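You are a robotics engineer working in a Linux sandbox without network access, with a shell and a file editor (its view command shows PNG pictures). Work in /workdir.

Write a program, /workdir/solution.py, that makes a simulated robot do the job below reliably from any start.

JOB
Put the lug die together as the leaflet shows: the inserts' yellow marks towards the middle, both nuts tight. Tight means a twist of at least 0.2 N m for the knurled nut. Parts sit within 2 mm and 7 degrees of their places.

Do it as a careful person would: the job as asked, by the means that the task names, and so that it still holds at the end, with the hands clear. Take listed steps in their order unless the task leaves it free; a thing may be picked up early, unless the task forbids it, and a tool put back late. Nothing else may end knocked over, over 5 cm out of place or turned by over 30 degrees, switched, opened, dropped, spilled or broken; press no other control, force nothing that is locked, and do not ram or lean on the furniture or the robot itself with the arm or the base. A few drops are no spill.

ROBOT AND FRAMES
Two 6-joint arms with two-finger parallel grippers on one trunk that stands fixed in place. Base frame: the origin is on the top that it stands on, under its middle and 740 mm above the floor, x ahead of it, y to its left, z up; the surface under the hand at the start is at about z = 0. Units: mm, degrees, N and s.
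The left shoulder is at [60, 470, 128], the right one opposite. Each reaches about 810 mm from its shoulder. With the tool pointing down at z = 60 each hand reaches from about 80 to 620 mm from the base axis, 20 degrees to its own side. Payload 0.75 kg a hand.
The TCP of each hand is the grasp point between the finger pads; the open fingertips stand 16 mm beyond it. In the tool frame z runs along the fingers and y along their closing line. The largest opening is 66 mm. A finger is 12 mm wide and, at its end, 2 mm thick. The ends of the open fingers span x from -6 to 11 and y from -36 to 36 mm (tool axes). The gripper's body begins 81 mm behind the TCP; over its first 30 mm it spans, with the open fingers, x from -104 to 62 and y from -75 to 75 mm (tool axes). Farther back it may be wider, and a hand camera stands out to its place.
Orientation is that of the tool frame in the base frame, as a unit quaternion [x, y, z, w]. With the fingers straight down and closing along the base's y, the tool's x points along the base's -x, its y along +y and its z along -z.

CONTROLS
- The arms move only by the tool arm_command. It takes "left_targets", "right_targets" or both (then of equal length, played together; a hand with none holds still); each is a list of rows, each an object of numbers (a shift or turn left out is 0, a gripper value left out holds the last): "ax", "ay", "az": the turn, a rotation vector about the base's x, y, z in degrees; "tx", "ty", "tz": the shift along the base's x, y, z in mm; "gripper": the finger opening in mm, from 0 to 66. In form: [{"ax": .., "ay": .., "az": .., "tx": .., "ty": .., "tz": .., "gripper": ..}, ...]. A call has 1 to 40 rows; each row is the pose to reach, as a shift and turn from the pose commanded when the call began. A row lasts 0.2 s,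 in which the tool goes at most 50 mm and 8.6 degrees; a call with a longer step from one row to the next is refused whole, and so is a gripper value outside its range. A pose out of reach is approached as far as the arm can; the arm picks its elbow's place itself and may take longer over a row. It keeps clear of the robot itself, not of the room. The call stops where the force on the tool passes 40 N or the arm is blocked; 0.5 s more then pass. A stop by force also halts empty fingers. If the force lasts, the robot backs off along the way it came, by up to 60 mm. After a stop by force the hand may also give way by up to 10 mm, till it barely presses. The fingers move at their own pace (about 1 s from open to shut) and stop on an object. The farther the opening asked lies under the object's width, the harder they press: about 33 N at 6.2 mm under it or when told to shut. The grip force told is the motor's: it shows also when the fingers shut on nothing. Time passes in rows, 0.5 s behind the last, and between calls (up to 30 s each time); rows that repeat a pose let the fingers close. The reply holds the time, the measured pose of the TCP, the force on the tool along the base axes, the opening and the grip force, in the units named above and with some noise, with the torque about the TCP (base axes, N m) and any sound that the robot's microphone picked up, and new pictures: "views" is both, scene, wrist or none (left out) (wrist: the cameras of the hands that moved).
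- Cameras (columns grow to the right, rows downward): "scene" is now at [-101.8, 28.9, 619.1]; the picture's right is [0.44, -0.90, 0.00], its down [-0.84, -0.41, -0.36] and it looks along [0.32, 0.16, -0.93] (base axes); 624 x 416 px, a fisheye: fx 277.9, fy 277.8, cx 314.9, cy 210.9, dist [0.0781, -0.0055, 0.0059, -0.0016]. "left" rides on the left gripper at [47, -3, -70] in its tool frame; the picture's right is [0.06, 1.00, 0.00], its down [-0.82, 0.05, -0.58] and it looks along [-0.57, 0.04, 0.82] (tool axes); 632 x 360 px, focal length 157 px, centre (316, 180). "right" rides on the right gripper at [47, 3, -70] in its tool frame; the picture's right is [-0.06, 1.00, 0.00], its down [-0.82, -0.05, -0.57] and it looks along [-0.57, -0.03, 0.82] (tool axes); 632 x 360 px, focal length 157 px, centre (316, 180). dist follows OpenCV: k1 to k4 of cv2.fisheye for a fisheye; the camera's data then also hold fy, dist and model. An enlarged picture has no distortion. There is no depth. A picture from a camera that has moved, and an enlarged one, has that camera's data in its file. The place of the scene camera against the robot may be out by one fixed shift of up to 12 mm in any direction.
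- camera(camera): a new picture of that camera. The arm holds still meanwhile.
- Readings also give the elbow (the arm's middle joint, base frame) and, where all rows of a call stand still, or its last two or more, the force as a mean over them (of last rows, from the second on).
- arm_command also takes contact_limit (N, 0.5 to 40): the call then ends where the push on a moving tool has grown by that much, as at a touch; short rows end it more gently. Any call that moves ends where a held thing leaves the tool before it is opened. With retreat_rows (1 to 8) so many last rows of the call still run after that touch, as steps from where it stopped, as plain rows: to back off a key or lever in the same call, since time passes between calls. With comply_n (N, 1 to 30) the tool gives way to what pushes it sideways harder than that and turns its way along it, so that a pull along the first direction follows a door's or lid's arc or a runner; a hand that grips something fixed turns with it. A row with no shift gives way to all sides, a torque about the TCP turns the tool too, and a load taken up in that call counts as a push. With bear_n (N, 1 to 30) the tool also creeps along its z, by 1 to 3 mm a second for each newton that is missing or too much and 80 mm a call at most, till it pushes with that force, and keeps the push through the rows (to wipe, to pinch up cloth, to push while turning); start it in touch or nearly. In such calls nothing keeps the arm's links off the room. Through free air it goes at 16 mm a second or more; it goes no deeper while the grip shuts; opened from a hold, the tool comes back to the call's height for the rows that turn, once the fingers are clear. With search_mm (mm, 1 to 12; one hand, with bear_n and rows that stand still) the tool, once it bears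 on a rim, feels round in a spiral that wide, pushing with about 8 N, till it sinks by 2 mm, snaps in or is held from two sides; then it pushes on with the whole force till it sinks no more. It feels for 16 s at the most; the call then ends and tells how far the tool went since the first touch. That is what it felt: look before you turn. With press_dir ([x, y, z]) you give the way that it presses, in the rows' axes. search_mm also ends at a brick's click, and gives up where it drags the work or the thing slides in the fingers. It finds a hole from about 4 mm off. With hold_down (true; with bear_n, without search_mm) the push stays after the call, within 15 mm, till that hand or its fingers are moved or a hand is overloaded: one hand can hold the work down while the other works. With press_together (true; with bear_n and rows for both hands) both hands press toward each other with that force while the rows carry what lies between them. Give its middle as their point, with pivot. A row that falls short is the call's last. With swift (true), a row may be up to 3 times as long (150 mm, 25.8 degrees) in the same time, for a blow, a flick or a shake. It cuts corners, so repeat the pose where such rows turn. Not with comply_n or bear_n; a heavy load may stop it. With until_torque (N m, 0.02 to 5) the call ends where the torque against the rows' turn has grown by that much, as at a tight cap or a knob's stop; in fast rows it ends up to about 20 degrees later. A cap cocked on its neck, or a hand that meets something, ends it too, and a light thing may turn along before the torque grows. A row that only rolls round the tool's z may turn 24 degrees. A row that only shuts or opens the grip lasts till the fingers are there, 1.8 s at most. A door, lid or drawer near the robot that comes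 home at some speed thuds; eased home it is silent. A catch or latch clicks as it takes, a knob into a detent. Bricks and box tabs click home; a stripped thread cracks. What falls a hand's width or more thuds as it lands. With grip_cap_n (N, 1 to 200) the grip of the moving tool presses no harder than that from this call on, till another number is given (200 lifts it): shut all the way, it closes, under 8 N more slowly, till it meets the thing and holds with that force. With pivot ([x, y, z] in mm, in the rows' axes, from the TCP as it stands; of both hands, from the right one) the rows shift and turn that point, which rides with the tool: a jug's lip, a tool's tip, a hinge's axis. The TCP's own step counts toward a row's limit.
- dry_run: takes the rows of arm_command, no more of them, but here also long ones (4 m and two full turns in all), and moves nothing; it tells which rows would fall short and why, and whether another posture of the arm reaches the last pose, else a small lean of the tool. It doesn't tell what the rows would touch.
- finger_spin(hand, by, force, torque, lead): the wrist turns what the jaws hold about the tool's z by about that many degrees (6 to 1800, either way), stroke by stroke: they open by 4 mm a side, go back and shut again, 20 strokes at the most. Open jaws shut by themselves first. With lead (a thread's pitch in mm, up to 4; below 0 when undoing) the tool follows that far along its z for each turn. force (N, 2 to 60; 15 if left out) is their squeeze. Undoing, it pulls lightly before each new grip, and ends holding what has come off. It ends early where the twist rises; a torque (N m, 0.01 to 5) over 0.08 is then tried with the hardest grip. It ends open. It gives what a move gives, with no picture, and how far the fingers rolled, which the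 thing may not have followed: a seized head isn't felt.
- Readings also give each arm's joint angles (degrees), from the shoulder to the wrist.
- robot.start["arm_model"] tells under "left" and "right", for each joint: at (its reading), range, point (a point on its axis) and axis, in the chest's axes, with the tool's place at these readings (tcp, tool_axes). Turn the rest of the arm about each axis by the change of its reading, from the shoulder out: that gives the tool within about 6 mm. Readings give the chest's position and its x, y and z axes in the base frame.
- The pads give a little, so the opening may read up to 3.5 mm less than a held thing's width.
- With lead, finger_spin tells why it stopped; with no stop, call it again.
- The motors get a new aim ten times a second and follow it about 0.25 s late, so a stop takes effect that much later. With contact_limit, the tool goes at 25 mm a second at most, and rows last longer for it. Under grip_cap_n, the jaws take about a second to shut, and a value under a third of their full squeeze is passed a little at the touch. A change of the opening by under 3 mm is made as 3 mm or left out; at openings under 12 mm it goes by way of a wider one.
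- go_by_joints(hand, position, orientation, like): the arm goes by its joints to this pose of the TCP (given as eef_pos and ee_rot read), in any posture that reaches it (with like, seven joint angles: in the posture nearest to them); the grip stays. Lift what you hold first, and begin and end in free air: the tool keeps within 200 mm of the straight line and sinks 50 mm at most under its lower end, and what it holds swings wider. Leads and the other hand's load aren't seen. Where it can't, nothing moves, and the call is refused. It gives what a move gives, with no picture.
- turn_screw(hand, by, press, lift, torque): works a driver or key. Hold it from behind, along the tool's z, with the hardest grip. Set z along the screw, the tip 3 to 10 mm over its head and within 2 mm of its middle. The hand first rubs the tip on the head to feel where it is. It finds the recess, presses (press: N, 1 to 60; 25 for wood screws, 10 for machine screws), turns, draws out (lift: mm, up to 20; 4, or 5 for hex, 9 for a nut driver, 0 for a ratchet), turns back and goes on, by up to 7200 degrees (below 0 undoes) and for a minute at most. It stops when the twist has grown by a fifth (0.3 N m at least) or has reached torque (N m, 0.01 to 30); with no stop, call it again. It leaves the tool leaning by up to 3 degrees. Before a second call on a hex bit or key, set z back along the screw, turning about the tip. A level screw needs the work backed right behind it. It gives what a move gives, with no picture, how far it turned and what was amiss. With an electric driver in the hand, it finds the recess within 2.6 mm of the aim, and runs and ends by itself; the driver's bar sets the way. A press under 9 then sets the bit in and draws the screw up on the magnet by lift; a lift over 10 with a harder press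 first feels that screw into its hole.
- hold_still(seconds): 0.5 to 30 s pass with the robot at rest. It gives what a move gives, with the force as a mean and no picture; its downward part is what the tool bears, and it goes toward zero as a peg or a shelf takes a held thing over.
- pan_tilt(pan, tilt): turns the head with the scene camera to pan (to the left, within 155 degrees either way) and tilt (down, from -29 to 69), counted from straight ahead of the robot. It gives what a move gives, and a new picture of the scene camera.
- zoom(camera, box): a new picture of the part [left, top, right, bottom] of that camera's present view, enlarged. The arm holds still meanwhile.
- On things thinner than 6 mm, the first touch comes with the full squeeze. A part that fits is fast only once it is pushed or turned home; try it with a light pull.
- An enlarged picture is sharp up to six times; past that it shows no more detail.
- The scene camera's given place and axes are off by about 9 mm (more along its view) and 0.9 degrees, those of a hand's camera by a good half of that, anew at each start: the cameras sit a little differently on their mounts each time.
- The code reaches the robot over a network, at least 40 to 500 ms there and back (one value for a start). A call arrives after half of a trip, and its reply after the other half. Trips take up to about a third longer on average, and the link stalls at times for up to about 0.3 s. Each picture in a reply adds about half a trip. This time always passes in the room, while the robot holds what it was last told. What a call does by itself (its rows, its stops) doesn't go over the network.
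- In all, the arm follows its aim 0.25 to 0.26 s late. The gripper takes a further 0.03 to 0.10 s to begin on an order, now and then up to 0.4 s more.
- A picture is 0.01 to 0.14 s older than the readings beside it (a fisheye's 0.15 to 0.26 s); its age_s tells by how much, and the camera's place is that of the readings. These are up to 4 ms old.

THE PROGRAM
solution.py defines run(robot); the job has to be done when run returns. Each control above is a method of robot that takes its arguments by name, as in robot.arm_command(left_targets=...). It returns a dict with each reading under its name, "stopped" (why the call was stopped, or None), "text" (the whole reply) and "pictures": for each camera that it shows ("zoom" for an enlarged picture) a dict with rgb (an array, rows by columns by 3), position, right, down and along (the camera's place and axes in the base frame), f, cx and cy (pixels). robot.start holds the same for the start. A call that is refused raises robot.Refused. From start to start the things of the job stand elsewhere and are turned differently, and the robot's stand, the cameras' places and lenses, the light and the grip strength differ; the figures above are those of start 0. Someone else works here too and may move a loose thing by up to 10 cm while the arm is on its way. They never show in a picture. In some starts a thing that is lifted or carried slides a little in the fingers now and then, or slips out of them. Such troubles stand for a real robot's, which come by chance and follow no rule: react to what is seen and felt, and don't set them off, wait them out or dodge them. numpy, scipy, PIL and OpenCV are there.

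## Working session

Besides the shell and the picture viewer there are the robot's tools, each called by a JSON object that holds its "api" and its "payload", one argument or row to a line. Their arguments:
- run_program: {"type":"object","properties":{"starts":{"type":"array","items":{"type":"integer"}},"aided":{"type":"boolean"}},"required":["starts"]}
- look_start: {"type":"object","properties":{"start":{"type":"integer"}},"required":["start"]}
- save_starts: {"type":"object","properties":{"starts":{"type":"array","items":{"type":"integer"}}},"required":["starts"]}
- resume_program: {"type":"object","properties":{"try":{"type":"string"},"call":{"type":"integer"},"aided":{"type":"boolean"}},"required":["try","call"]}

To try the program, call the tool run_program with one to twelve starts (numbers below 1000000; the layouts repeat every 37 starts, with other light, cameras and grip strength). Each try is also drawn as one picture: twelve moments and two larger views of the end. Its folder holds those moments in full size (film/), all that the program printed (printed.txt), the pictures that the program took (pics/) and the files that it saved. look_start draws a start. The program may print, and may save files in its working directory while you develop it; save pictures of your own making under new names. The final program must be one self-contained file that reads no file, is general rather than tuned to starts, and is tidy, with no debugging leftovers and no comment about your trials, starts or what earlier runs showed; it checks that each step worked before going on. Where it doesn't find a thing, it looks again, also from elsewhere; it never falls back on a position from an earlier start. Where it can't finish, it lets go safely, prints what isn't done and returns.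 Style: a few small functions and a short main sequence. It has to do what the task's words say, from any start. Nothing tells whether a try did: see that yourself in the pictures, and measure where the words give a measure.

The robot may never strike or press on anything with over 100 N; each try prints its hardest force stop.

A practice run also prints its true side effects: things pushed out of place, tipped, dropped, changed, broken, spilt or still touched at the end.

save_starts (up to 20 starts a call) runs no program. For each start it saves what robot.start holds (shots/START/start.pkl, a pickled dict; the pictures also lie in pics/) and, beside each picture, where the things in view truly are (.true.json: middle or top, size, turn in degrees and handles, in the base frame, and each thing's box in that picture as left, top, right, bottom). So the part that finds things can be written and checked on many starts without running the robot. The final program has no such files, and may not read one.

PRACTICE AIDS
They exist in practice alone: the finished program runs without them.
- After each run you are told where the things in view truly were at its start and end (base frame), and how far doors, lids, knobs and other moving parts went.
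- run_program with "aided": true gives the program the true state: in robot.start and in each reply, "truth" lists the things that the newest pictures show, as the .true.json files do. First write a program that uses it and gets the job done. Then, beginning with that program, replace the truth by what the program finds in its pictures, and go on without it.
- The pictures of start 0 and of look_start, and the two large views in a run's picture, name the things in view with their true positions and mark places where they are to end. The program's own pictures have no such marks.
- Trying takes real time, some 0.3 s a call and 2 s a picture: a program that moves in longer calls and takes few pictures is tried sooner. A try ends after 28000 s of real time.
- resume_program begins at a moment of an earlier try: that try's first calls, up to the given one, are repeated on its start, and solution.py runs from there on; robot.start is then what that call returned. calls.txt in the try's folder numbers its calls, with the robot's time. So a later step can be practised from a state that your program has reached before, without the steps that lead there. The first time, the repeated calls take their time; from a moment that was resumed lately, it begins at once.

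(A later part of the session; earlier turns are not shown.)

```bash
cd /workdir && cat src/b_parts.py; cat x13.py
```

```text
# ---------------------------------------------------------------- the parts

BOTH = (1, -1)
PIN_PLACES = [(26.5 * i, 13 * j) for i, j in product(BOTH, BOTH)]
BASE_TOP, POCKET = 17.0, 7.0
GREY, DARK, BRASS, BLUE = (.33, 1.1), (.2, .75), (1.3, 9), (-9, -.18)
ROUND, HALF_TURN, ONE_WAY = range(0, 360, 15), (0, 180), (0,)


@dataclass
class Kind:
    shape: Shape
    turns: tuple          # turns about z that leave it the same
    face: tuple = None    # length, width and height of the face by which it is found on the mat
    tone: tuple = None    # that face's range of log red/blue, counted from the mat's
    count: int = 1
    width: float = 0      # between the fingers
    tips: float = 0       # height of the fingertips over its underside when held
    mass: float = 0       # kg
    righted: str = None   # for a fallen part: what it is once it has been turned a stage towards upright,
    stage: object = None  # and the pose of that one's frame in its own

    def span(self, grasp):
        """The width between the fingers, which may also close along its length."""
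        return self.width if abs(grasp[1, 1]) > .5 else self.face[0]

    def opening(self, grasp=DOWN):
        return min(66., max(13., self.span(grasp) + 10.))

    @property
    def large(self):
        return bool(self.face) and self.face[0] >= 100

    @property
    def hover(self):
        """How far the hand rises from a grip for the fingertips to be well over the part."""
        return self.shape.points()[:, 2].max() - self.tips + 24

    def grasps(self, detour):
        """The ways to hold it, as (lean about the closing line, tool pose in its frame)."""
        spins = HALF_TURN if self.turns is ONE_WAY else ONE_WAY
        if detour and self.turns is not ROUND and self.face[0] < 50 and not self.righted:
            spins = range(0, 360, 90)
        ways = product((0, 15, -15, 30, -30), spins)
        if self.righted and not detour:
            half = untwist(self.stage)[4] / 2
            ways = [(half, 0), (-half, 180)]
        for lean, spin in ways:
            lift = 5.5 * abs(np.sin(np.radians(lean))) * (self.tips > 0)
            yield lean, at(z=self.tips + lift, yaw=spin) @ frame(turn=(0, lean, 0)) @ DOWN @ at(-PAD, 0, -TIP)


def base_shape():
    uprights = [(s * x, s * y, top, r, tip) for s in BOTH for x, y, top, r, tip in
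                ((63, 0, 86, 3.95, 3.1), (40.5, 0, 51, 2.9, 2.2), (63, 18, 25.5, 2.4, 1.45))]
    return plate(180, 85, BASE_TOP, *[ring(x, y, top, tip) for x, y, top, _, tip in uprights],
                 rods=[(x, y, BASE_TOP, top - 1.2, r, r) for x, y, top, r, _ in uprights])


def holder_shape():
    edges = [cuboid(150, 54, 14), loop(corners(14, 86, 43)), *[ring(63 * s, 0, 14, 4.4) for s in BOTH],
             *[ring(x, y, POCKET, 2.7) for x, y in PIN_PLACES]]
    return Shape(edges, [slab(150, 54, POCKET), block(43, 75, -27, 27, 0, 14), block(-75, -43, -27, 27, 0, 14),
                         block(-75, 75, 21.5, 27, 0, 14), block(-75, 75, -27, -21.5, 0, 14)])


def insert_shape():
    edges = [cuboid(31.65, 40.65, 16), ring(0, 13, 16, 2.6), ring(0, -13, 13, 2.6), ring(0, 4.4, 13, 2.85),
             loop(corners(16, 12, 29.6, 0, -3.8)), loop(corners(16, 6.2, 12.4, 11.8, 9.3), 1)]
    return Shape(edges, [slab(32, 41, 13), block(6, 16, -20.5, 20.5, 0, 16), block(-16, -6, -20.5, 20.5, 0, 16)])


KINDS = {
    'die base': Kind(base_shape(), HALF_TURN, (180, 85, BASE_TOP), GREY),
    'pin stand': Kind(plate(135, 75, 14, *[ring(-49.5 + 33 * i, 20, 14, 4.6) for i in range(4)],
                            *[ring(-49.5 + 33 * i, -20, 14, 2.9) for i in range(2)], ring(35, -20, 14, 4.5)),
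                      ONE_WAY, (135, 75, 14), GREY),
    'holder plate': Kind(holder_shape(), HALF_TURN, (150, 54, 14), GREY, 1, 54, 2, .67),
    'ejector plate': Kind(plate(99.75, 49.75, 10, *[ring(40.5 * s, 0, 10, 3.3) for s in BOTH],
                                *[ring(x, y, 10, 4.4) for x, y in PIN_PLACES]),
                          HALF_TURN, (100, 50, 10), BRASS, 1, 50, 1.5, .4),
    'washer rest': Kind(plate(100, 40, 4.7, rods=[(25 * s, 0, 4.7, 14, 5, 5) for s in BOTH]),
                        HALF_TURN, (100, 40, 4), GREY),
    'insert': Kind(insert_shape(), ONE_WAY, (32, 41, 16), (.33, 9), 2, 41, 9, .15),
    'rail': Kind(plate(21.45, 55.45, 34, ring(0, 0, 34, 4.4), *[ring(0, 18 * s, 34, 2.9) for s in BOTH]),
                 HALF_TURN, (22, 56, 34), DARK, 2, 56, 16, .3),
    'runner block': Kind(plate(19.75, 40.75, 16, ring(0, 0, 16, 4.4)), HALF_TURN, (20, 41, 16), BRASS, 1, 41, 9, .1),
    'nut': Kind(turned((0, 12, 8, 8), (12, 22, 13.6, 13.6), rings=[(22, 13.85), (22, 4.3), (12, 13.85)]),
                ROUND, (27, 27, 22), BRASS, 2, 27, 11),
    'spring': Kind(turned((1, 22, 6, 6), rings=[(22.5, 6.1), (22.5, 3.6), (1, 6.1)]),
                   ROUND, (12, 12, 20), BLUE, 2, 12, 14.5),
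    'sprue cone': Kind(turned(rings=[(30.6, 2)]), ROUND, (4, 4, 30), (.3, 1.1), 1, 12, 11),
    'ejector pin': Kind(turned((.5, 7, 3.95, 3.95), (7, 50, 2, 2), rings=[(7, 3.95), (.5, 3.95), (51, 1.35)]),
                        ROUND, width=4, tips=24),
    'core pin': Kind(turned((1, 5, 2.3, 2.3), (18, 23, 2.3, 2.3), rings=[(24, 1.7), (.8, 2.3)]), ROUND, width=5, tips=15),
    'washer': Kind(turned((0, 2, 8.95, 8.95), rings=[(2, 8.95), (2, 4.5)]), ROUND, width=17.5, tips=-4),
}


def fallen(name, shape, middle, states):
    """Kinds for a part tipped over about its y and gripped at middle on its z, from (tilt, turns, face, next state)."""
    kinds, poses = {}, {name: at()}
    for state, (tilt, turns, face, righted) in states.items():
        pose = frame(turn=(0, tilt, 0)) @ at(z=-middle)
        height = -apply(pose, shape.points())[:, 2].min()
        poses[state] = pose = raised(pose, height)
        kinds[state] = replace(KINDS[name], shape=Tipped(shape, pose), turns=turns, face=face, count=0,
                               tips=max(1.5, height - 6.5), righted=righted, stage=pose @ inv(poses[righted]))
    return kinds


FALLEN = {
    'rail': fallen('rail', plate(21.45, 55.45, 34), 17, {'rail on its side': (90, HALF_TURN, (34, 56, 22), 'rail')}),
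    'spring': fallen('spring', turned((1, 22, 6, 6), rings=[(22.5, 6.1), (.5, 6.1)]), 11.5, {
        'spring on its side': (90, HALF_TURN, (23, 12, 8), 'spring')}),
    'nut': fallen('nut', KINDS['nut'].shape + turned(rings=[(0, 8), (0, 4.3)]), 17, {
        'nut aslant': (65, ONE_WAY, (26, 18, 14), 'nut'),
        'nut on its side': (90, ONE_WAY, (26, 18, 14), 'nut'),
        'nut upside down': (180, ROUND, (27, 27, 10), 'nut on its side')}),
}
STATES = {name: [name, *FALLEN.get(name, ())] for name in KINDS}
KINDS.update(state for states in FALLEN.values() for state in states.items())
STOCK = {
    'pin stand': [('ejector pin', at(-49.5 + 33 * i, 20, 6)) for i in range(4)]
    + [('core pin', at(-49.5 + 33 * i, -20, 5)) for i in range(2)],
    'washer rest': [('washer', at(25 * s, 0, 14)) for s in BOTH],
}
LEAFLET = Shape([line((.51 * z, -210, z), (.51 * z, 210, z), 8) for z in range(0, 266, 12)])
LEAFLET_RIM = Shape([loop([(0, -210, 0), (0, 210, 0), (135, 210, 265), (135, -210, 265)], 4)])
POLE_FOOT = Shape([ring(6, 0, 4, 53.5)])
POLE = POLE_FOOT + Shape([ring(6, 0, 45, 50), *[ring(6 - .2 * z, 0, z, 28) for z in range(50, 400, 12)]])
OCTAGON = [110 * np.array([np.cos(a), np.sin(a), 0]) for a in np.radians(np.arange(22.5, 360, 45))]
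ARM_FOOT = [Shape([loop([corner + (0, 0, z) for corner in OCTAGON], 8) for z in (0, 8)]),
            Shape([ring(0, 0, z, 80)[::3] for z in range(30, 190, 15)]),
            Shape([loop(corners(z, 150, 120, -135), 15) for z in (0, 35, 70)])]
KEEP_OUT = Shape([ring(0, 0, z, np.interp(z, (30, 150), (130, 80)))[::4] for z in range(0, 190, 15)])  # round an arm's foot
WALL = Shape([line((0, -600, z), (0, 600, z), 20) for z in range(60, 330, 20)])
LEFT_WALL, BEHIND_LEAFLET = 572, 195  # the bench stands in a corner
ROBOT = [POLE, *[piece.moved(at(60, 470 * s)) for piece in ARM_FOOT for s in BOTH]]


class Thing:
    """A part on the mat, or in a host, in whose frame its place is then given."""

    def __init__(self, name, place, host=None):
        self.name, self.kind, self.place, self.host = name, KINDS[name], place, host
        self.guests = [Thing(guest, pose, self) for guest, pose in STOCK.get(name, ())]

    @property
    def pose(self):
        return self.host.pose @ self.place if self.host else self.place

    @property
    def shape(self):
        """With its guests. The runner block can slide in its pocket, so it only blocks the sight."""
        shapes = [(guest.name, guest.kind.shape.moved(guest.place)) for guest in self.guests]
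        shapes = [Shape(solids=shape.solids) if name == 'runner block' else shape for name, shape in shapes]
        return sum(shapes, self.kind.shape)



def truth_of(word):
    truth = getattr(R, 'truth', []); truth = truth.get('things', []) if isinstance(truth, dict) else truth
    return [(t.get('centre'), t.get('yaw'), t.get('tilt')) for t in truth if word in str(t.get('name'))]
def report(cell, name):
    cell.survey(); P('  now', [(t.name, untwist(t.pose).round().tolist()) for t in cell.things if t.name in STATES[name]], truth_of(name))
def tip_spring(cell, rng):
    import dataclasses
    best = []
    for part in cell.named('spring'):
        kind = part.kind; grasps = [(0, at(z=11) @ frame(turn=(0, s * 45, 0)) @ DOWN @ at(-PAD, 0, -TIP)) for s in BOTH]
        part.kind = dataclasses.replace(kind); part.kind.grasps = lambda detour: grasps
        best.append((cell.plan(part, part.pose), part)); part.kind = kind
    (_, arm, *how), part = min(best, key=lambda b: b[0][0])
    cell.pick(arm, part, *how); clear = cell.clearance_test(Thing('insert', at())); held = arm.load[1]
    for _ in range(3000):
        spot = at(rng.uniform(120, 450), rng.uniform(-330, 330), 0, rng.uniform(0, 360))
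        tool = min((spot @ at(z=12) @ DOWN @ frame(turn=(0, s * 43, 0)) @ at(-PAD, 0, -TIP) for s in BOTH), key=lambda t: abs((t @ held)[2, 2]))
        if clear(spot) and min(arm.slack(tool), arm.slack(raised(tool, 60))) > 10 and arm.body(40).distance(apply(inv(tool), cell.obstacles(tool))) > 10: break
    arm.travel(raised(tool, 30), cell.fixtures); arm.sink(tool); P('DROP spring'); arm.load = None; arm.grip(24); arm.lift(40)
    report(cell, 'spring')
def prop(cell, name, rng):
    part = cell.named(name)[0]
    for _ in range(300):
        under = cell.base if rng.random() < .6 else rng.choice(cell.named('insert') + cell.named('runner block'))
        if under is cell.base: pose = under.pose @ at(rng.uniform(-50, 50), rng.choice(BOTH) * rng.uniform(62, 72), 30, rng.uniform(-12, 12))
        else: pose = under.pose @ at(yaw=rng.uniform(0, 360)) @ at(rng.uniform(15, part.kind.face[0] / 2), rng.uniform(-20, 20), 30)
        others = Cell.__new__(Cell); others.things, others.standing = [t for t in cell.things if t is not under], cell.standing
        if others.clearance_test(part)(pose):
            cost, arm, grasp, source = cell.plan(part, raised(pose, 25))
            if cost < 25: break
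    cell.pick(arm, part, grasp, source); held = arm.load[1]; pose = raised(pose, 25)
    target = cell.best_turn(arm, part, pose, inv(held), cell.obstacles(pose), arm.mass)[1]
    arm.travel(target @ inv(held), cell.fixtures); P('DROP', name, 'on', under.name); arm.load = None; arm.grip(66); arm.lift(40)
    report(cell, name)
wrap(Cell, 'put_down', lambda o, n, c, arm, *a: P('  put', c.things[-1].name, untwist(c.things[-1].pose)[[0, 1, 5]]))
wrap(Cell, 'inspect', lambda o, n, c, arm, part: P('  INSPECT', part.name, untwist(o).round(1), truth_of(part.name.split()[0])))
def experiment(R):
    start = int(os.getcwd().split('start')[-1]); cell = Cell(R); cell.attempt(cell.survey); seats = leaflet_steps(); rng = np.random.default_rng(start)
    def step(*a):
        try: cell.attempt(*a); return True
        except Exception: P(traceback.format_exc()[-300:])
    for arm in cell.arms: cell.attempt(cell.calibrate, arm)
    if start % 2:
        step(cell.fill, seats[0]); step(cell.fill, seats[1]); step(prop, cell, 'ejector plate', rng); P('RESULT ejector', step(cell.fill, seats[2]))
        step(prop, cell, 'holder plate', rng); P('RESULT holder', step(cell.fill, seats[9]))
    else:
        step(cell.fill, seats[0]); step(cell.fill, seats[1]); step(cell.fill, seats[2])
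        step(tip_spring, cell, rng)
        if len(cell.named('spring')) == 1: step(tip_spring, cell, rng)
        for seat in seats[7:9]: P('RESULT spring', step(cell.fill, seat))
    cell.park()
```

```bash
cd /workdir && cat src/d_arm.py
```

```text
# ---------------------------------------------------------------- an arm

JOINTS = [0, 1, 3, 4, 5, 6]
PLAY = np.array([.09, .85, .33, .06, .14, .08])   # how far a joint's aim must lead before the joint slides
SAG = np.array([0, -1.5, -.38, 0, 0, 0])          # aim less reading, at rest
ERROR_DOUBT = np.array([3] * 6 + [4] * 3 + [.6] * 3 + [8, 8, .5])
ROW = ('tx', 'ty', 'tz', 'ax', 'ay', 'az')
CRUISE = 115                                      # height that clears everything on the mat
EASY, STRAINED = 13.5, 14.1                       # N m on the shoulder; beyond them it can't lift


class Arm:
    """Kinematics with fitted errors (joint offsets, camera mount, foot), and moves that allow for friction."""

    def __init__(self, robot, side):
        self.robot, self.side, self.sign = robot, side, 1 if side == 'left' else -1
        model, chest = robot.start['arm_model'][side], np.array(robot.start['chest position'])
        self.zero, self.limits, self.axes = (np.array(model[key])[JOINTS] for key in ('at', 'range', 'axis'))
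        self.axes /= norm(self.axes, axis=1, keepdims=True)
        self.pivots = np.array(model['point'])[JOINTS] + chest
        self.home = frame(model['tcp'] + chest, Rotation.from_matrix(np.array(model['tool_axes']).T).as_rotvec(degrees=True))
        self.error, self.load, self.q = np.zeros(15), None, self.zero
        self.keep_out = apply(level(frame(self.pivots[0])), KEEP_OUT.points())
        self.read(robot.start)
        self.mount = inv(self.links(self.q)[-1]) @ camera_pose(robot.start['pictures'][side])

    def links(self, q):
        """The motion of each link from the model's posture, and last the tool's pose as it is read."""
        out = [np.eye(4)]
        for axis, pivot, angle in zip(self.axes, self.pivots, q - self.zero):
            turn = frame(turn=axis * angle)
            turn[:3, 3] = pivot - turn[:3, :3] @ pivot
            out.append(out[-1] @ turn)
        return out[1:] + [out[-1] @ self.home]

    def solve(self, pose, q):
        for _ in range(25):
            *links, tool = self.links(q)
            axes = np.array([link[:3, :3] @ axis for link, axis in zip(links, self.axes)])
            levers = tool[:3, 3] - [apply(link, pivot) for link, pivot in zip(links, self.pivots)]
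            step = np.linalg.solve(np.r_[np.radians(np.cross(axes, levers)).T, axes.T], between(tool, pose))
            q = q + step * min(1, 25 / (np.abs(step).max() + 1e-9))
            if np.abs(step).max() < .02:
                return q
        raise Trouble('a pose is out of reach')

    def tool(self, q=None, error=None):
        """The true pose of the tool at these joint readings."""
        q, error = self.q if q is None else q, self.error if error is None else error
        return frame(error[12:]) @ self.links(q + error[:6])[-1]

    def eye(self, q, error=None):
        error = self.error if error is None else error
        return self.tool(q, error) @ self.mount @ twist(error[6:12])

    def stretch(self, pose):
        """From the shoulder to the wrist."""
        return apply(pose, (0, 0, -200)) - self.error[12:] - self.pivots[1]

    def joints(self, pose, near=None):
        """The readings at which the tool truly has this pose."""
        if near is None:
            x, y, _ = self.stretch(pose)
            bearing, yaw = np.degrees(np.arctan2([y, -pose[0, 1]], [x, pose[1, 1]]))
            near = np.array([-self.sign * bearing, 15, 80, 0, 85, self.sign * ((yaw - bearing + 180) % 360 - 180)])
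        return self.solve(frame(-self.error[12:]) @ pose, near + self.error[:6]) - self.error[:6]

    def elbow_room(self, q):
        """How much farther the back of the upper arm may lean towards the left wall."""
        bearing, lean = np.radians(q[:2] * (-self.sign, 1))
        return LEFT_WALL - 36 - self.pivots[1, 1] - 300 * np.sin(lean) * np.sin(bearing)

    def foot_room(self, q):
        """How far the open hand is from where the robot may refuse to take it, near the arm's own foot."""
        return OPEN_HAND.distance(apply(inv(self.links(q)[-1]), self.keep_out))

    def strain(self, q, mass):
        """The torque that the arm's weight and a load put on the shoulder."""
        *links, tool = self.links(q + self.error[:6])
        elbow, wrist, hand = (np.array([apply(links[1], self.pivots[2]), *apply(tool, [(0, 0, -200), (PAD, 0, 11)])])
                              - self.pivots[1])[:, :2]
        return .00981 * (.95 * elbow + 1.3 * wrist + (.45 + mass) * hand) @ wrist / norm(wrist)

    def slack(self, pose):
        """By how much the pose is within reach, the joints' ranges and the arm's own limits; negative if it is not."""
        spare = 601 - norm(self.stretch(pose))
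        if spare < 0:
            return spare
        try:
            q = self.joints(pose)
        except Trouble:
            return -1
        return min(spare, (q - self.limits[:, 0]).min() - 7, (self.limits[:, 1] - q).min() - 7, q[4] - 15,
                   self.elbow_room(q), self.foot_room(q) + 7)

    def body(self, gap=None):
        """The hand with what it holds, in the tool frame."""
        hand = PALM + fingers(self.gap if gap is None else gap)
        return hand + self.load[0].kind.shape.moved(self.load[1]) if self.load else hand

    @property
    def mass(self):
        return self.load[0].kind.mass if self.load else 0

    def read(self, reply):
        turn = Rotation.from_quat(reply[self.side + '_ee_rot']).as_rotvec(degrees=True)
        self.q = self.solve(frame(reply[self.side + '_eef_pos'], turn), np.array(reply[self.side + '_joint angles'])[JOINTS])
        self.gap, self.aim = reply[self.side + '_finger_gap'], self.q + SAG
        self.torque, self.upthrust = abs(reply[self.side + '_torque'][2]), reply[self.side + '_wrist_force'][2]

    def grips(self, part, grasp=DOWN):
        return abs(self.gap + .8 - part.kind.span(grasp)) < 2.7

    def send(self, aims, touching=False, **row):
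        """Plays joint aims. A touching move keeps its shortfall as a push; a free one counts it as sag."""
        while aims:
            start = self.links(self.aim)[-1]
            steps = [between(start, self.links(aim)[-1]) for aim in aims[:40]]
            count = next((k for k, step in enumerate(steps) if norm(step[3:]) > 110), len(steps))
            rows = [dict(zip(ROW, step.tolist()), **row) for step in steps[:count]]
            reply = self.robot.arm_command(**{self.side + '_targets': rows})
            self.read(reply)
            if reply['stopped']:
                self.aim = self.q
                raise Trouble(f"the {self.side} arm was stopped: {reply['stopped']}")
            if touching or aims[count:]:
                self.aim = aims[count - 1]
            aims = aims[count:]

    def follow(self, path, touching=False, **row):
        """Moves through joint postures, leading each joint by its play and relaxing it at the end."""
        aims, last = [self.aim], self.q
        for q in path:
            aim = q + SAG + PLAY * np.clip((q - last) / .05, -1, 1)
            change = between(self.links(aims[-1])[-1], self.links(aim)[-1])
            swing = max(norm(change[:3]) / 36, norm(change[3:]) / 7, np.abs(aim - aims[-1]).max() / 7.5,
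                        np.abs(aim - aims[-1])[:3].max() / (2.2 if self.load else 3.5))
            aims += list(np.linspace(aims[-1], aim, int(swing) + 2)[1:])
            last = q
        self.send(aims[1:] + [aims[-1], last + SAG], touching, **row)

    def straight(self, start, end, q):
        change = between(start, end)
        path = [q]
        for share in np.linspace(0, 1, int(norm(change[:3]) / 15) + 2)[1:]:
            path.append(self.joints(shifted(start, change * share), path[-1]))
        return path[1:]

    def move(self, goal, touching=False, **row):
        self.follow(self.straight(self.tool(), goal, self.q), touching, **row)

    def nudge(self, *steps):
        """Shifts and turns the aim a little, with no allowance for friction."""
        start = self.tool(self.aim)
        self.send([self.joints(shifted(start, np.r_[step, 0, 0, 0][:6]), self.aim) for step in (*steps, steps[-1])], True)

    def miss(self, goal):
        """Where the load, or the fingertips, are against the goal."""
        point = self.load[1][:3, 3] if self.load else (PAD, 0, TIP)
        return apply(self.tool(), point) - apply(goal, point)

    def pressing(self, usual=0):
        """How much harder the hand bears down than in a free descent, whose usual reading may be given."""
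        return self.upthrust - np.clip(usual, *np.array([4, 7]) - 9.81 * self.mass)

    def sink(self, goal, floor=0, gates=(0,)):
        """Steers down to floor mm over the goal, slowly through the gates, or until held up; gives the height."""
        asked, trail, touches = 0, [], 0
        while True:
            *off, height = self.miss(goal)
            trail.append((asked, height, self.upthrust))
            stall = asked - min(then for then, was, _ in trail if was - height < 1)
            pressing = self.pressing(np.median(trail, 0)[2]) if asked else 0
            touches = touches + 1 if pressing > 4.5 else 0
            if height < floor + .5 or touches > 1 or pressing > 10 or stall > 13:
                return height
            over = next((height - gate for gate in gates if height - gate > -2), 99)
            step = min(max(1, min(over / 2.2, height - floor)), 8 if height > gates[0] else 4)
            if touches or 0 < over < 4 and norm(off) > .65:
                step = .4
            turn = between(self.tool(), goal)[3:]
            aside = -.55 * beyond(np.array(off), .5 * (over == 99))
            self.nudge(np.r_[aside, -step, .5 * beyond(turn[:2], .8), .5 * beyond(turn[2:], .2)])
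            asked += step

    def slide(self, goal, way, floor):
        """Leads the resting load along this way, pressing lightly, until it drops to floor or has passed the goal."""
        ease = max(0, self.pressing() - 4) / 2.2
        for _ in range(9):
            *off, height = self.miss(goal)
            if height < floor or off @ way > 1.2:
                return
            self.nudge(np.r_[1.5 * way - .5 * (off - off @ way * way), ease])
            ease = 0

    def rub(self, radius):
        """Leads the load to and fro in a rosette, pressing lightly, so that it drops into its holes."""
        phase = np.linspace(0, np.pi, 37)[1:]
        swing, ease = radius * np.sin(8 * phase), max(0, self.pressing()) / 2.2
        self.nudge(*np.c_[swing * np.cos(phase), swing * np.sin(phase), ease + 0 * phase,
                          0 * phase, 0 * phase, np.sin(5 * phase)])

    def grip(self, gap):
        aim = self.aim
        self.send([aim] * 3, True, gripper=float(gap))

    def roll(self, end, pace=23, **limit):
        """Turns the last joint alone to this angle; tells whether the turn was stopped."""
        turn = self.links(self.aim)[5][:3, :3] @ self.axes[5] * (end - self.q[5])
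        shares = np.linspace(0, 1, int(norm(turn) / pace) + 2)[1:]
        rows = [dict(zip(ROW[3:], (turn * share).tolist())) for share in [*shares, 1]]
        aim, reply = self.aim, self.robot.arm_command(**{self.side + '_targets': rows}, **limit)
        self.read(reply)
        if not reply['stopped']:
            self.aim[:5] = aim[:5]
        return reply['stopped']

    def drawn_in(self, pose, reach, strain=np.inf):
        """The pose, shifted towards or away from the shoulder as far as reach, strain and the wall demand."""
        x, y, z = self.stretch(pose)
        outward = np.array([x, y, 0]) / np.hypot(x, y)
        pose = frame(outward * min(0, np.sqrt(reach ** 2 - z ** 2) - np.hypot(x, y))) @ pose
        while self.strain(self.joints(pose), self.mass) > strain:
            pose = frame(outward * -5) @ pose
        while self.elbow_room(self.joints(pose)) < 0:
            pose = frame(outward * 5) @ pose
        return pose

    def at_foot(self, pose):
        return norm(pose[:2, 3] - self.pivots[0, :2]) < 138

    def above(self, pose, height):
        """The pose raised; close to the arm's own foot, also drawn back along the fingers' lean."""
        return frame((*pose[:2, 2] * -40 * self.at_foot(pose), height)) @ pose

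    def lift(self, height):
        self.move(self.drawn_in(self.above(self.tool(), height), 600))

    def aloft(self, pose):
        lowest = apply(pose, self.load[1][:3, 3] if self.load else (0, 0, TIP))[2]
        return self.drawn_in(raised(pose, max(0, CRUISE - lowest)), 555 if self.load else 585, EASY)

    def heave(self):
        """Lifts a load that is too far out for the shoulder: by the elbow first, then tucked in under the wrist."""
        start, path, bend, tuck = self.tool(), [self.q], 0, 0
        while path[-1][4] < 112:
            if bend < 30 and norm(self.stretch(self.tool(path[-1]))) < 592:
                bend += 3
            elif bend and self.strain(path[-1], self.mass) > STRAINED:
                tuck += 4
            else:
                break
            up = self.tool(self.q - (0, 0, bend, 0, 0, 0))
            wrist = apply(up, (0, 0, -200))
            path.append(self.joints(frame(wrist, between(up, start)[3:] * (1 + tuck / bend)) @ frame(-wrist) @ up, path[-1]))
        self.follow(path[1:] + [path[-1] - (0, 7, 0, 0, 0, 0), self.joints(self.aloft(start))])

    def travel(self, goal, fixtures, **row):
        """Up, across and down to the goal; across by way of an open place if the fixtures are in the way."""
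        self.move(self.aloft(self.tool()))
        start, end = self.q, self.joints(self.aloft(goal))
        hub = self.joints(at(260, 220 * self.sign, 170) @ DOWN)[:5]

        def path(*stops):
            postures = np.vstack([np.linspace(a, b, 9)[1:] for a, b in zip([start, *stops], stops)])
            return [self.joints(self.aloft(self.tool(q)), q) for q in postures]

        def room(postures):
            return min(8, *(self.body(66).distance(apply(inv(self.tool(q)), fixtures)) for q in postures))

        route = path(end)
        if room(route) < 8:
            route = max(route, path(np.r_[hub, start[5]], np.r_[hub, end[5]], end), key=room)
        self.follow(route, **row)
        self.move(goal)

    def sight(self, q):
        """What the camera would show at these readings, with the hand and its load in the way."""
        blockers = [(fingers(self.gap, .6), self.tool(q))]
        if self.load:
            blockers.append((self.load[0].kind.shape, self.tool(q) @ self.load[1]))
        return View(self.robot.start['pictures'][self.side], self.eye(q), blockers)

    def look(self, points, margin):
        """A picture enlarged to the points and a margin in mm round them."""
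        sight = self.sight(self.q)
        pixels = sight.project(points)
        size = np.array(sight.rgb.shape[1::-1])
        pad = margin * sight.f / np.median(apply(inv(sight.pose), points)[:, 2])
        low, high = np.clip(pixels.min(0) - pad, 0, size), np.clip(pixels.max(0) + pad, 0, size)
        half = size / 2 * np.clip(((high - low) / size).max(), 1 / 6, 1)
        middle = np.clip((low + high) / 2, half, size - half)
        box = np.r_[middle - half, middle + half].round().astype(int).tolist()
        picture = self.robot.zoom(camera=self.side, box=box)['pictures']['zoom']
        return View(picture, sight.pose, sight.blockers)

    def misfit(self, error, sightings, pose):
        """How far the error model is from explaining (readings, pose in the camera) of one thing."""
        offs = [untwist(inv(pose) @ self.eye(q, error) @ seen) / (.25, .25, .35, .15, .15, .1) for q, seen in sightings]
        return np.r_[np.ravel(offs), error / ERROR_DOUBT]

    def learn(self, sightings, pose):
        self.error = least_squares(self.misfit, self.error, args=(sightings, pose), loss='soft_l1', f_scale=2).x

    def insight(self, q):
        """What a sighting from this posture tells about the errors, as an information matrix."""
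        sightings = [(q, frame((0, 0, 190)))]
        pose = self.eye(q) @ sightings[0][1]
        slope = np.array([self.misfit(self.error + d * .01, sightings, pose)[:6] * 100 for d in np.eye(15)])
        return slope @ slope.T
```

```bash
cd /workdir && for s in 1 5 7 9; do echo "=== $s"; grep -nE "DROP|  now|INSPECT|RESULT|Trying|Trouble|  put|blocked" runs/053_start$s/dev.txt | cut -c1-260 | head -40; done
```

```text
=== 1
6:[107]   INSPECT rail [151.9 139.1   0.    0.   -0.   72.2] [([352.0, 225.0, 17.0], -77.0, 0), ([151.0, 138.0, 17.0], -108.0, 0)]
21:[170]   INSPECT rail [353.3 225.2   1.    0.1  -0.  103.2] [([352.0, 225.0, 17.0], -77.0, 0), ([279.0, 97.0, 35.0], -87.0, 0)]
38:[245]   INSPECT ejector plate [190.5 332.8   0.8   0.   -0.   22.2] [([188.0, 332.0, 5.0], 22.0, 0)]
41:[259] DROP ejector plate on die base
44:[277]   now [('ejector plate', [208.0, 73.0, 0.0, 0.0, -0.0, 89.0])] [([208.0, 73.0, 5.0], -91.0, 0)]
45:[277] TROUBLE fill Trouble the ejector plate is out of reach 
48:[290] TROUBLE fill Trouble the ejector plate is out of reach 
51:[303] TROUBLE fill Trouble the ejector plate is out of reach 
54:[316] TROUBLE fill Trouble the ejector plate is out of reach 
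57:[329] TROUBLE fill Trouble the ejector plate is out of reach 
60:[342] TROUBLE fill Trouble the ejector plate is out of reach 
63:[355] TROUBLE fill Trouble the ejector plate is out of reach 
71:    raise Trouble(f'the {name} is out of reach')
72:<run_path>.Trouble: the ejector plate is out of reach
74:[355] RESULT ejector None
77:[359]   INSPECT holder plate [405.  -56.5  -1.2   0.1  -0.1  88.8] [([406.0, -55.0, 7.0], -91.0, 0)]
80:[374] DROP holder plate on die base
83:[418]   now [] [([352.0, 17.0, 16.0], -87.0, 20)]
84:[469] TROUBLE fill Trouble no holder plate is in sight 
88:[564] TROUBLE fill Trouble no holder plate is in sight 
92:[659] TROUBLE fill Trouble no holder plate is in sight 
96:[754] TROUBLE fill Trouble no holder plate is in sight 
100:[849] TROUBLE fill Trouble no holder plate is in sight 
104:[944] TROUBLE fill Trouble no holder plate is in sight 
108:[1039] TROUBLE fill Trouble no holder plate is in sight 
113:    raise Trouble(f'no {name} is in sight')
114:<run_path>.Trouble: no holder plate is in sight
116:[1039] RESULT holder None
=== 5
6:[102]   INSPECT rail [314.2 131.1  -0.1  -0.2   0.1 177.8] [([315.0, 131.0, 17.0], -2.0, 0), ([265.0, 315.0, 17.0], -98.0, 0)]
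19:[161]   INSPECT rail [264.5 315.2   0.1   0.1   0.   81.9] [([191.0, 52.0, 35.0], -93.0, 0), ([265.0, 315.0, 17.0], -98.0, 0)]
32:[219]   INSPECT ejector plate [351.1 244.8   0.7  -0.    0.1  10.4] [([352.0, 245.0, 5.0], 10.0, 0)]
35:[232] DROP ejector plate on insert
38:[276]   now [('ejector plate', [410.0, 195.0, 0.0, -0.0, -0.0, 172.0])] [([408.0, 191.0, 18.0], -15.0, 15)]
42:[282] TROUBLE fill Trouble the ejector plate is not where it was 
49:[333] TROUBLE fill Trouble the ejector plate is not where it was 
56:[384] TROUBLE fill Trouble the ejector plate is not where it was 
63:[435] TROUBLE fill Trouble the ejector plate is not where it was 
70:[486] TROUBLE fill Trouble the ejector plate is not where it was 
77:[537] TROUBLE fill Trouble the ejector plate is not where it was 
84:[588] TROUBLE fill Trouble the ejector plate is not where it was 
91:    raise Trouble(f'the {part.name} is not where it was')
92:<run_path>.Trouble: the ejector plate is not where it was
94:[588] RESULT ejector None
97:[592]   INSPECT holder plate [404.3  13.4   0.5  -0.    0.1  76.6] [([404.0, 13.0, 7.0], -104.0, 0)]
102:[607] DROP holder plate on die base
105:[651]   now [] [([251.0, -37.0, 17.0], -93.0, 22)]
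109:[694]   INSPECT holder plate [247.2 -37.3   9.5  18.2  17.3  86.2] [([251.0, -37.0, 17.0], -93.0, 22)]
112:[699]   INSPECT holder plate [247.  -37.2   9.8  18.4  17.4  86.2] [([251.0, -37.0, 17.0], -93.0, 22)]
133:[768] RESULT holder True
=== 7
6:[106]   INSPECT rail [240.   43.1   0.4   0.1  -0.1 125.4] [([248.0, 224.0, 17.0], -82.0, 0), ([239.0, 46.0, 17.0], -54.0, 0)]
19:[173]   INSPECT rail [252.4 221.5   0.2   0.1   0.1  96.8] [([248.0, 224.0, 17.0], -82.0, 0), ([270.0, -51.0, 35.0], 2.0, 0)]
46:[310]   INSPECT ejector plate [332.7 274.3   0.3   0.1  -0.1  97.5] [([327.0, 279.0, 5.0], -82.0, 0), ([258.0, -189.0, 32.0], -83.0, 0), ([262.0, -222.0, 32.0], -83.0, 0), ([266.0, -255.0, 32.0], -83.0, 0), ([270.0, -287.0, 32.0], -83.0, 0)]
49:[323] DROP ejector plate on runner block
52:[367]   now [('ejector plate', [262.0, 273.0, 15.0, 2.0, 9.0, 12.0])] [([264.0, 279.0, 18.0], 15.0, 14)]
54:[371] TROUBLE fill Trouble the ejector plate is not where it was 
60:[393]   INSPECT ejector plate [310.2 324.5   0.3   0.2  -0.  166.7] [([304.0, 329.0, 5.0], -13.0, 0), ([258.0, -189.0, 32.0], -83.0, 0), ([262.0, -222.0, 32.0], -83.0, 0), ([266.0, -255.0, 32.0], -83.0, 0), ([270.0, -287.0, 32.0], -83.0, 0)]
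73:[440] RESULT ejector True
76:[446]   INSPECT holder plate [392.1 -47.9  -0.1   0.    0.   89.7] [([392.0, -42.0, 7.0], 90.0, 0)]
81:[462] DROP holder plate on runner block
84:[506]   now [('holder plate', [228.0, 335.0, 0.0, -0.0, 0.0, 95.0])] [([218.0, 337.0, 16.0], -88.0, 7)]
88:[512] TROUBLE fill Trouble the holder plate is not where it was 
95:[562] TROUBLE fill Trouble the holder plate is not where it was 
102:[612] TROUBLE fill Trouble the holder plate is not where it was 
109:[662] TROUBLE fill Trouble the holder plate is not where it was 
114:[708]   !! arm_command stopped in row 18 (left hand): the arm was blocked (upper arm on something outside); the commanded pose is now the measured one []
115:[708] TROUBLE fill Trouble the left arm was stopped: stopped in row 18 (left hand): the arm was blocked (upper arm on something outside); the commanded pose is now the measured one 
118:[710]   !! arm_command stopped in row 5 (left hand): the arm was blocked (upper arm on something outside); the commanded pose is now the measured one []
119:[710] TROUBLE recover Trouble the left arm was stopped: stopped in row 5 (left hand): the arm was blocked (upper arm on something outside); the commanded pose is now the measured one 
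127:[760] TROUBLE fill Trouble the holder plate is not where it was 
134:    raise Trouble(f'the {part.name} is not where it was')
135:<run_path>.Trouble: the holder plate is not where it was
137:[760] RESULT holder None
=== 9
6:[98]   INSPECT rail [ 99.6 163.1   0.3   0.2  -0.1  50.8] [([175.0, 185.0, 17.0], 154.0, 0), ([97.0, 163.0, 17.0], 51.0, 0)]
25:[168]   INSPECT rail [177.1 184.4  -0.2  -0.1   0.1 153.1] [([175.0, 185.0, 17.0], 154.0, 0), ([205.0, 62.0, 35.0], 97.0, 0)]
40:[230]   INSPECT ejector plate [336.4 152.8   0.4   0.1  -0.1  80.8] [([333.0, 155.0, 5.0], 81.0, 0), ([272.0, -261.0, 32.0], -121.0, 0), ([255.0, -290.0, 32.0], -121.0, 0), ([238.0, -318.0, 32.0], -121.0, 0), ([221.0, -347.0, 32.0], -121.0, 0)]
43:[244] DROP ejector plate on runner block
46:[288]   now [('ejector plate', [383.0, 291.0, 11.0, 12.0, -10.0, 107.0])] [([381.0, 292.0, 16.0], 108.0, 13)]
48:[292]   INSPECT ejector plate [384.8 291.2  12.3  12.8  -9.7 106.7] [([381.0, 292.0, 16.0], 108.0, 13), ([272.0, -261.0, 32.0], -121.0, 0), ([255.0, -290.0, 32.0], -121.0, 0), ([238.0, -318.0, 32.0], -121.0, 0), ([221.0, -347.0, 32.0], -121.0, 0)]
61:[338] RESULT ejector True
64:[345]   INSPECT holder plate [350.2 -23.5   1.1   0.    0.   70.5] [([349.0, -23.0, 7.0], -109.0, 0)]
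67:[357] DROP holder plate on die base
70:[401]   now [] [([275.0, 11.0, 17.0], -83.0, 23)]
72:[413] TROUBLE fill Trouble the holder plate is out of reach 
76:[508] TROUBLE fill Trouble no holder plate is in sight 
81:[564] TROUBLE fill Trouble the holder plate is out of reach 
86:[620] TROUBLE fill Trouble the holder plate is out of reach 
91:[676] TROUBLE fill Trouble the holder plate is out of reach 
96:[732] TROUBLE fill Trouble the holder plate is out of reach 
100:[827] TROUBLE fill Trouble no holder plate is in sight 
105:    raise Trouble(f'no {name} is in sight')
106:<run_path>.Trouble: no holder plate is in sight
108:[827] RESULT holder None
```

```bash
cd /workdir && sed -n 84,127p runs/053_start7/dev.txt | cut -c1-300; grep -nE "^ *(70[4-9]|71[0-2])\b" runs/053_start7/calls.txt | cut -c1-400; cat t2.out | cut -c1-200
```

```text
[506]   now [('holder plate', [228.0, 335.0, 0.0, -0.0, 0.0, 95.0])] [([218.0, 337.0, 16.0], -88.0, 7)]
[506] PICK left holder plate [228.18 335.12 -85.45] lean 0 q [ 37. -11. 147.   3.  45. -45.] st 231
[510]   fit 97 locate met 0.42 n 423 f 246 [-0.07  1.68  3.16  0.01  0.04 -1.93]
[511]   fit 98 locate met 0.43 n 421 f 218 [-0.07  1.68  3.33 -0.    0.03 -1.92]
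[512] TROUBLE fill Trouble the holder plate is not where it was 
[512] RECOVER
[513]   grip 66 -> 65.8
[556] SURVEY 11 [('die', 205, -56, 1), ('pin', 242, -244, -84), ('hol', 228, 335, 95), ('was', 364, -201, 60), ('ins', 424, 282, -81), ('ins', 519, 307, -174), ('nut', 154, -353, 0), ('nut', 106, -272, 0), ('spr', 127, 115, 0), ('spr', 241, 113, 0), ('spr', 134, -132, 0)]
[556] PICK left holder plate [228.14 335.3   94.52] lean 0 q [ 36. -12. 148.   3.  45. 133.] st 227
[560]   fit 99 locate met 0.44 n 435 f 247 [ 0.22  0.91  0.44  0.01  0.1  -2.12]
[561]   fit 100 locate met 0.47 n 435 f 220 [ 0.4   1.03  0.99 -0.02  0.11 -2.06]
[562] TROUBLE fill Trouble the holder plate is not where it was 
[562] RECOVER
[563]   grip 66 -> 65.8
[606] SURVEY 11 [('die', 205, -56, 1), ('pin', 242, -245, -84), ('hol', 228, 335, 95), ('was', 364, -201, 60), ('ins', 424, 281, -81), ('ins', 519, 307, -174), ('nut', 154, -354, 0), ('nut', 106, -272, 0), ('spr', 127, 115, 0), ('spr', 241, 113, 0), ('spr', 134, -132, 0)]
[606] PICK left holder plate [228.08 335.11 -85.47] lean -15 q [ 46.  -2. 139.  -8.  57. -29.] st 267
[610]   fit 101 locate met 0.44 n 470 f 234 [-1.26  1.56  1.88  0.03 -0.06 -2.21]
[611]   fit 102 locate met 0.46 n 470 f 208 [-1.22  1.48  1.66  0.03 -0.07 -2.15]
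[612] TROUBLE fill Trouble the holder plate is not where it was 
[612] RECOVER
[613]   grip 66 -> 65.8
[656] SURVEY 11 [('die', 205, -56, 1), ('pin', 242, -245, -84), ('hol', 228, 335, 95), ('was', 364, -201, 60), ('ins', 424, 281, -81), ('ins', 519, 307, -174), ('nut', 154, -354, 0), ('nut', 106, -272, 0), ('spr', 127, 115, 0), ('spr', 241, 113, 0), ('spr', 134, -132, 0)]
[656] PICK left holder plate [228.17 335.12  94.52] lean 15 q [ 46.  -3. 140.  -8.  57. 150.] st 264
[660]   fit 103 locate met 0.39 n 420 f 270 [ 3.73  0.84  1.13  0.05  0.08 -1.94]
[661]   fit 104 locate met 0.47 n 423 f 238 [ 4.22  1.88  0.73  0.03  0.03 -2.95]
[662] TROUBLE fill Trouble the holder plate is not where it was 
[662] RECOVER
[663]   grip 66 -> 65.8
[706] SURVEY 11 [('die', 205, -56, 1), ('pin', 242, -244, -84), ('hol', 228, 335, 94), ('was', 364, -201, 60), ('ins', 424, 281, -81), ('ins', 519, 307, -174), ('nut', 154, -353, 0), ('nut', 106, -272, 0), ('spr', 127, 115, 0), ('spr', 241, 113, 0), ('spr', 134, -132, 0)]
[706] PICK left holder plate [228.1  335.22 -85.5 ] lean 15 q [ 24. -16. 154.  25.  38. -75.] st 198
[708]   !! arm_command stopped in row 18 (left hand): the arm was blocked (upper arm on something outside); the commanded pose is now the measured one []
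[708] TROUBLE fill Trouble the left arm was stopped: stopped in row 18 (left hand): the arm was blocked (upper arm on something outside); the commanded pose is now the measured one 
[708] RECOVER
[709]   grip 66 -> 65.8
[710]   !! arm_command stopped in row 5 (left hand): the arm was blocked (upper arm on something outside); the commanded pose is now the measured one []
[710] TROUBLE recover Trouble the left arm was stopped: stopped in row 5 (left hand): the arm was blocked (upper arm on something outside); the commanded pose is now the measured one 
[710] RECOVER
[711]   grip 66 -> 65.8
[754] SURVEY 11 [('die', 205, -56, 1), ('pin', 242, -245, -84), ('hol', 228, 335, 95), ('was', 364, -201, 60), ('ins', 424, 282, -81), ('ins', 519, 307, -174), ('nut', 154, -354, 0), ('nut', 106, -272, 0), ('spr', 127, 115, 0), ('spr', 241, 113, 0), ('spr', 134, -132, 0)]
[754] PICK left holder plate [228.11 335.16  94.51] lean -15 q [ 22. -17. 154.  26.  38. 103.] st 195
[758]   fit 105 locate met 0.44 n 468 f 232 [ 0.49  1.09  0.56 -0.    0.05 -2.14]
[759]   fit 106 locate met 0.52 n 468 f 204 [ 0.86  1.23  0.94 -0.02  0.06 -2.04]
[760]   fit 107 inspect met 0.50 n 468 f 211 [ 0.92  1.21  0.67 -0.02  0.05 -2.01]
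[760] TROUBLE fill Trouble the holder plate is not where it was 
704:704 1149.4 s zoom
705:705 1149.9 s zoom
706:706 1150.3 s zoom
707:707 1161.2 s arm_command
708:708 1165.7 s arm_command
709:709 1167.1 s arm_command
710:710 1169.0 s arm_command
711:711 1170.3 s arm_command
712:712 1172.1 s arm_command
70
0 15 rail 1.95 1.89 | 1.37(6) ; nut 1.97 1.95 | 1.43(10) 1.36(2) ; spring 1.78 1.71 | 
1 15 rail 1.83 1.82 |  ; nut 1.93 1.92 | 1.42(7) 1.40(6) ; spring 1.77 1.67 | 1.52(2)
```

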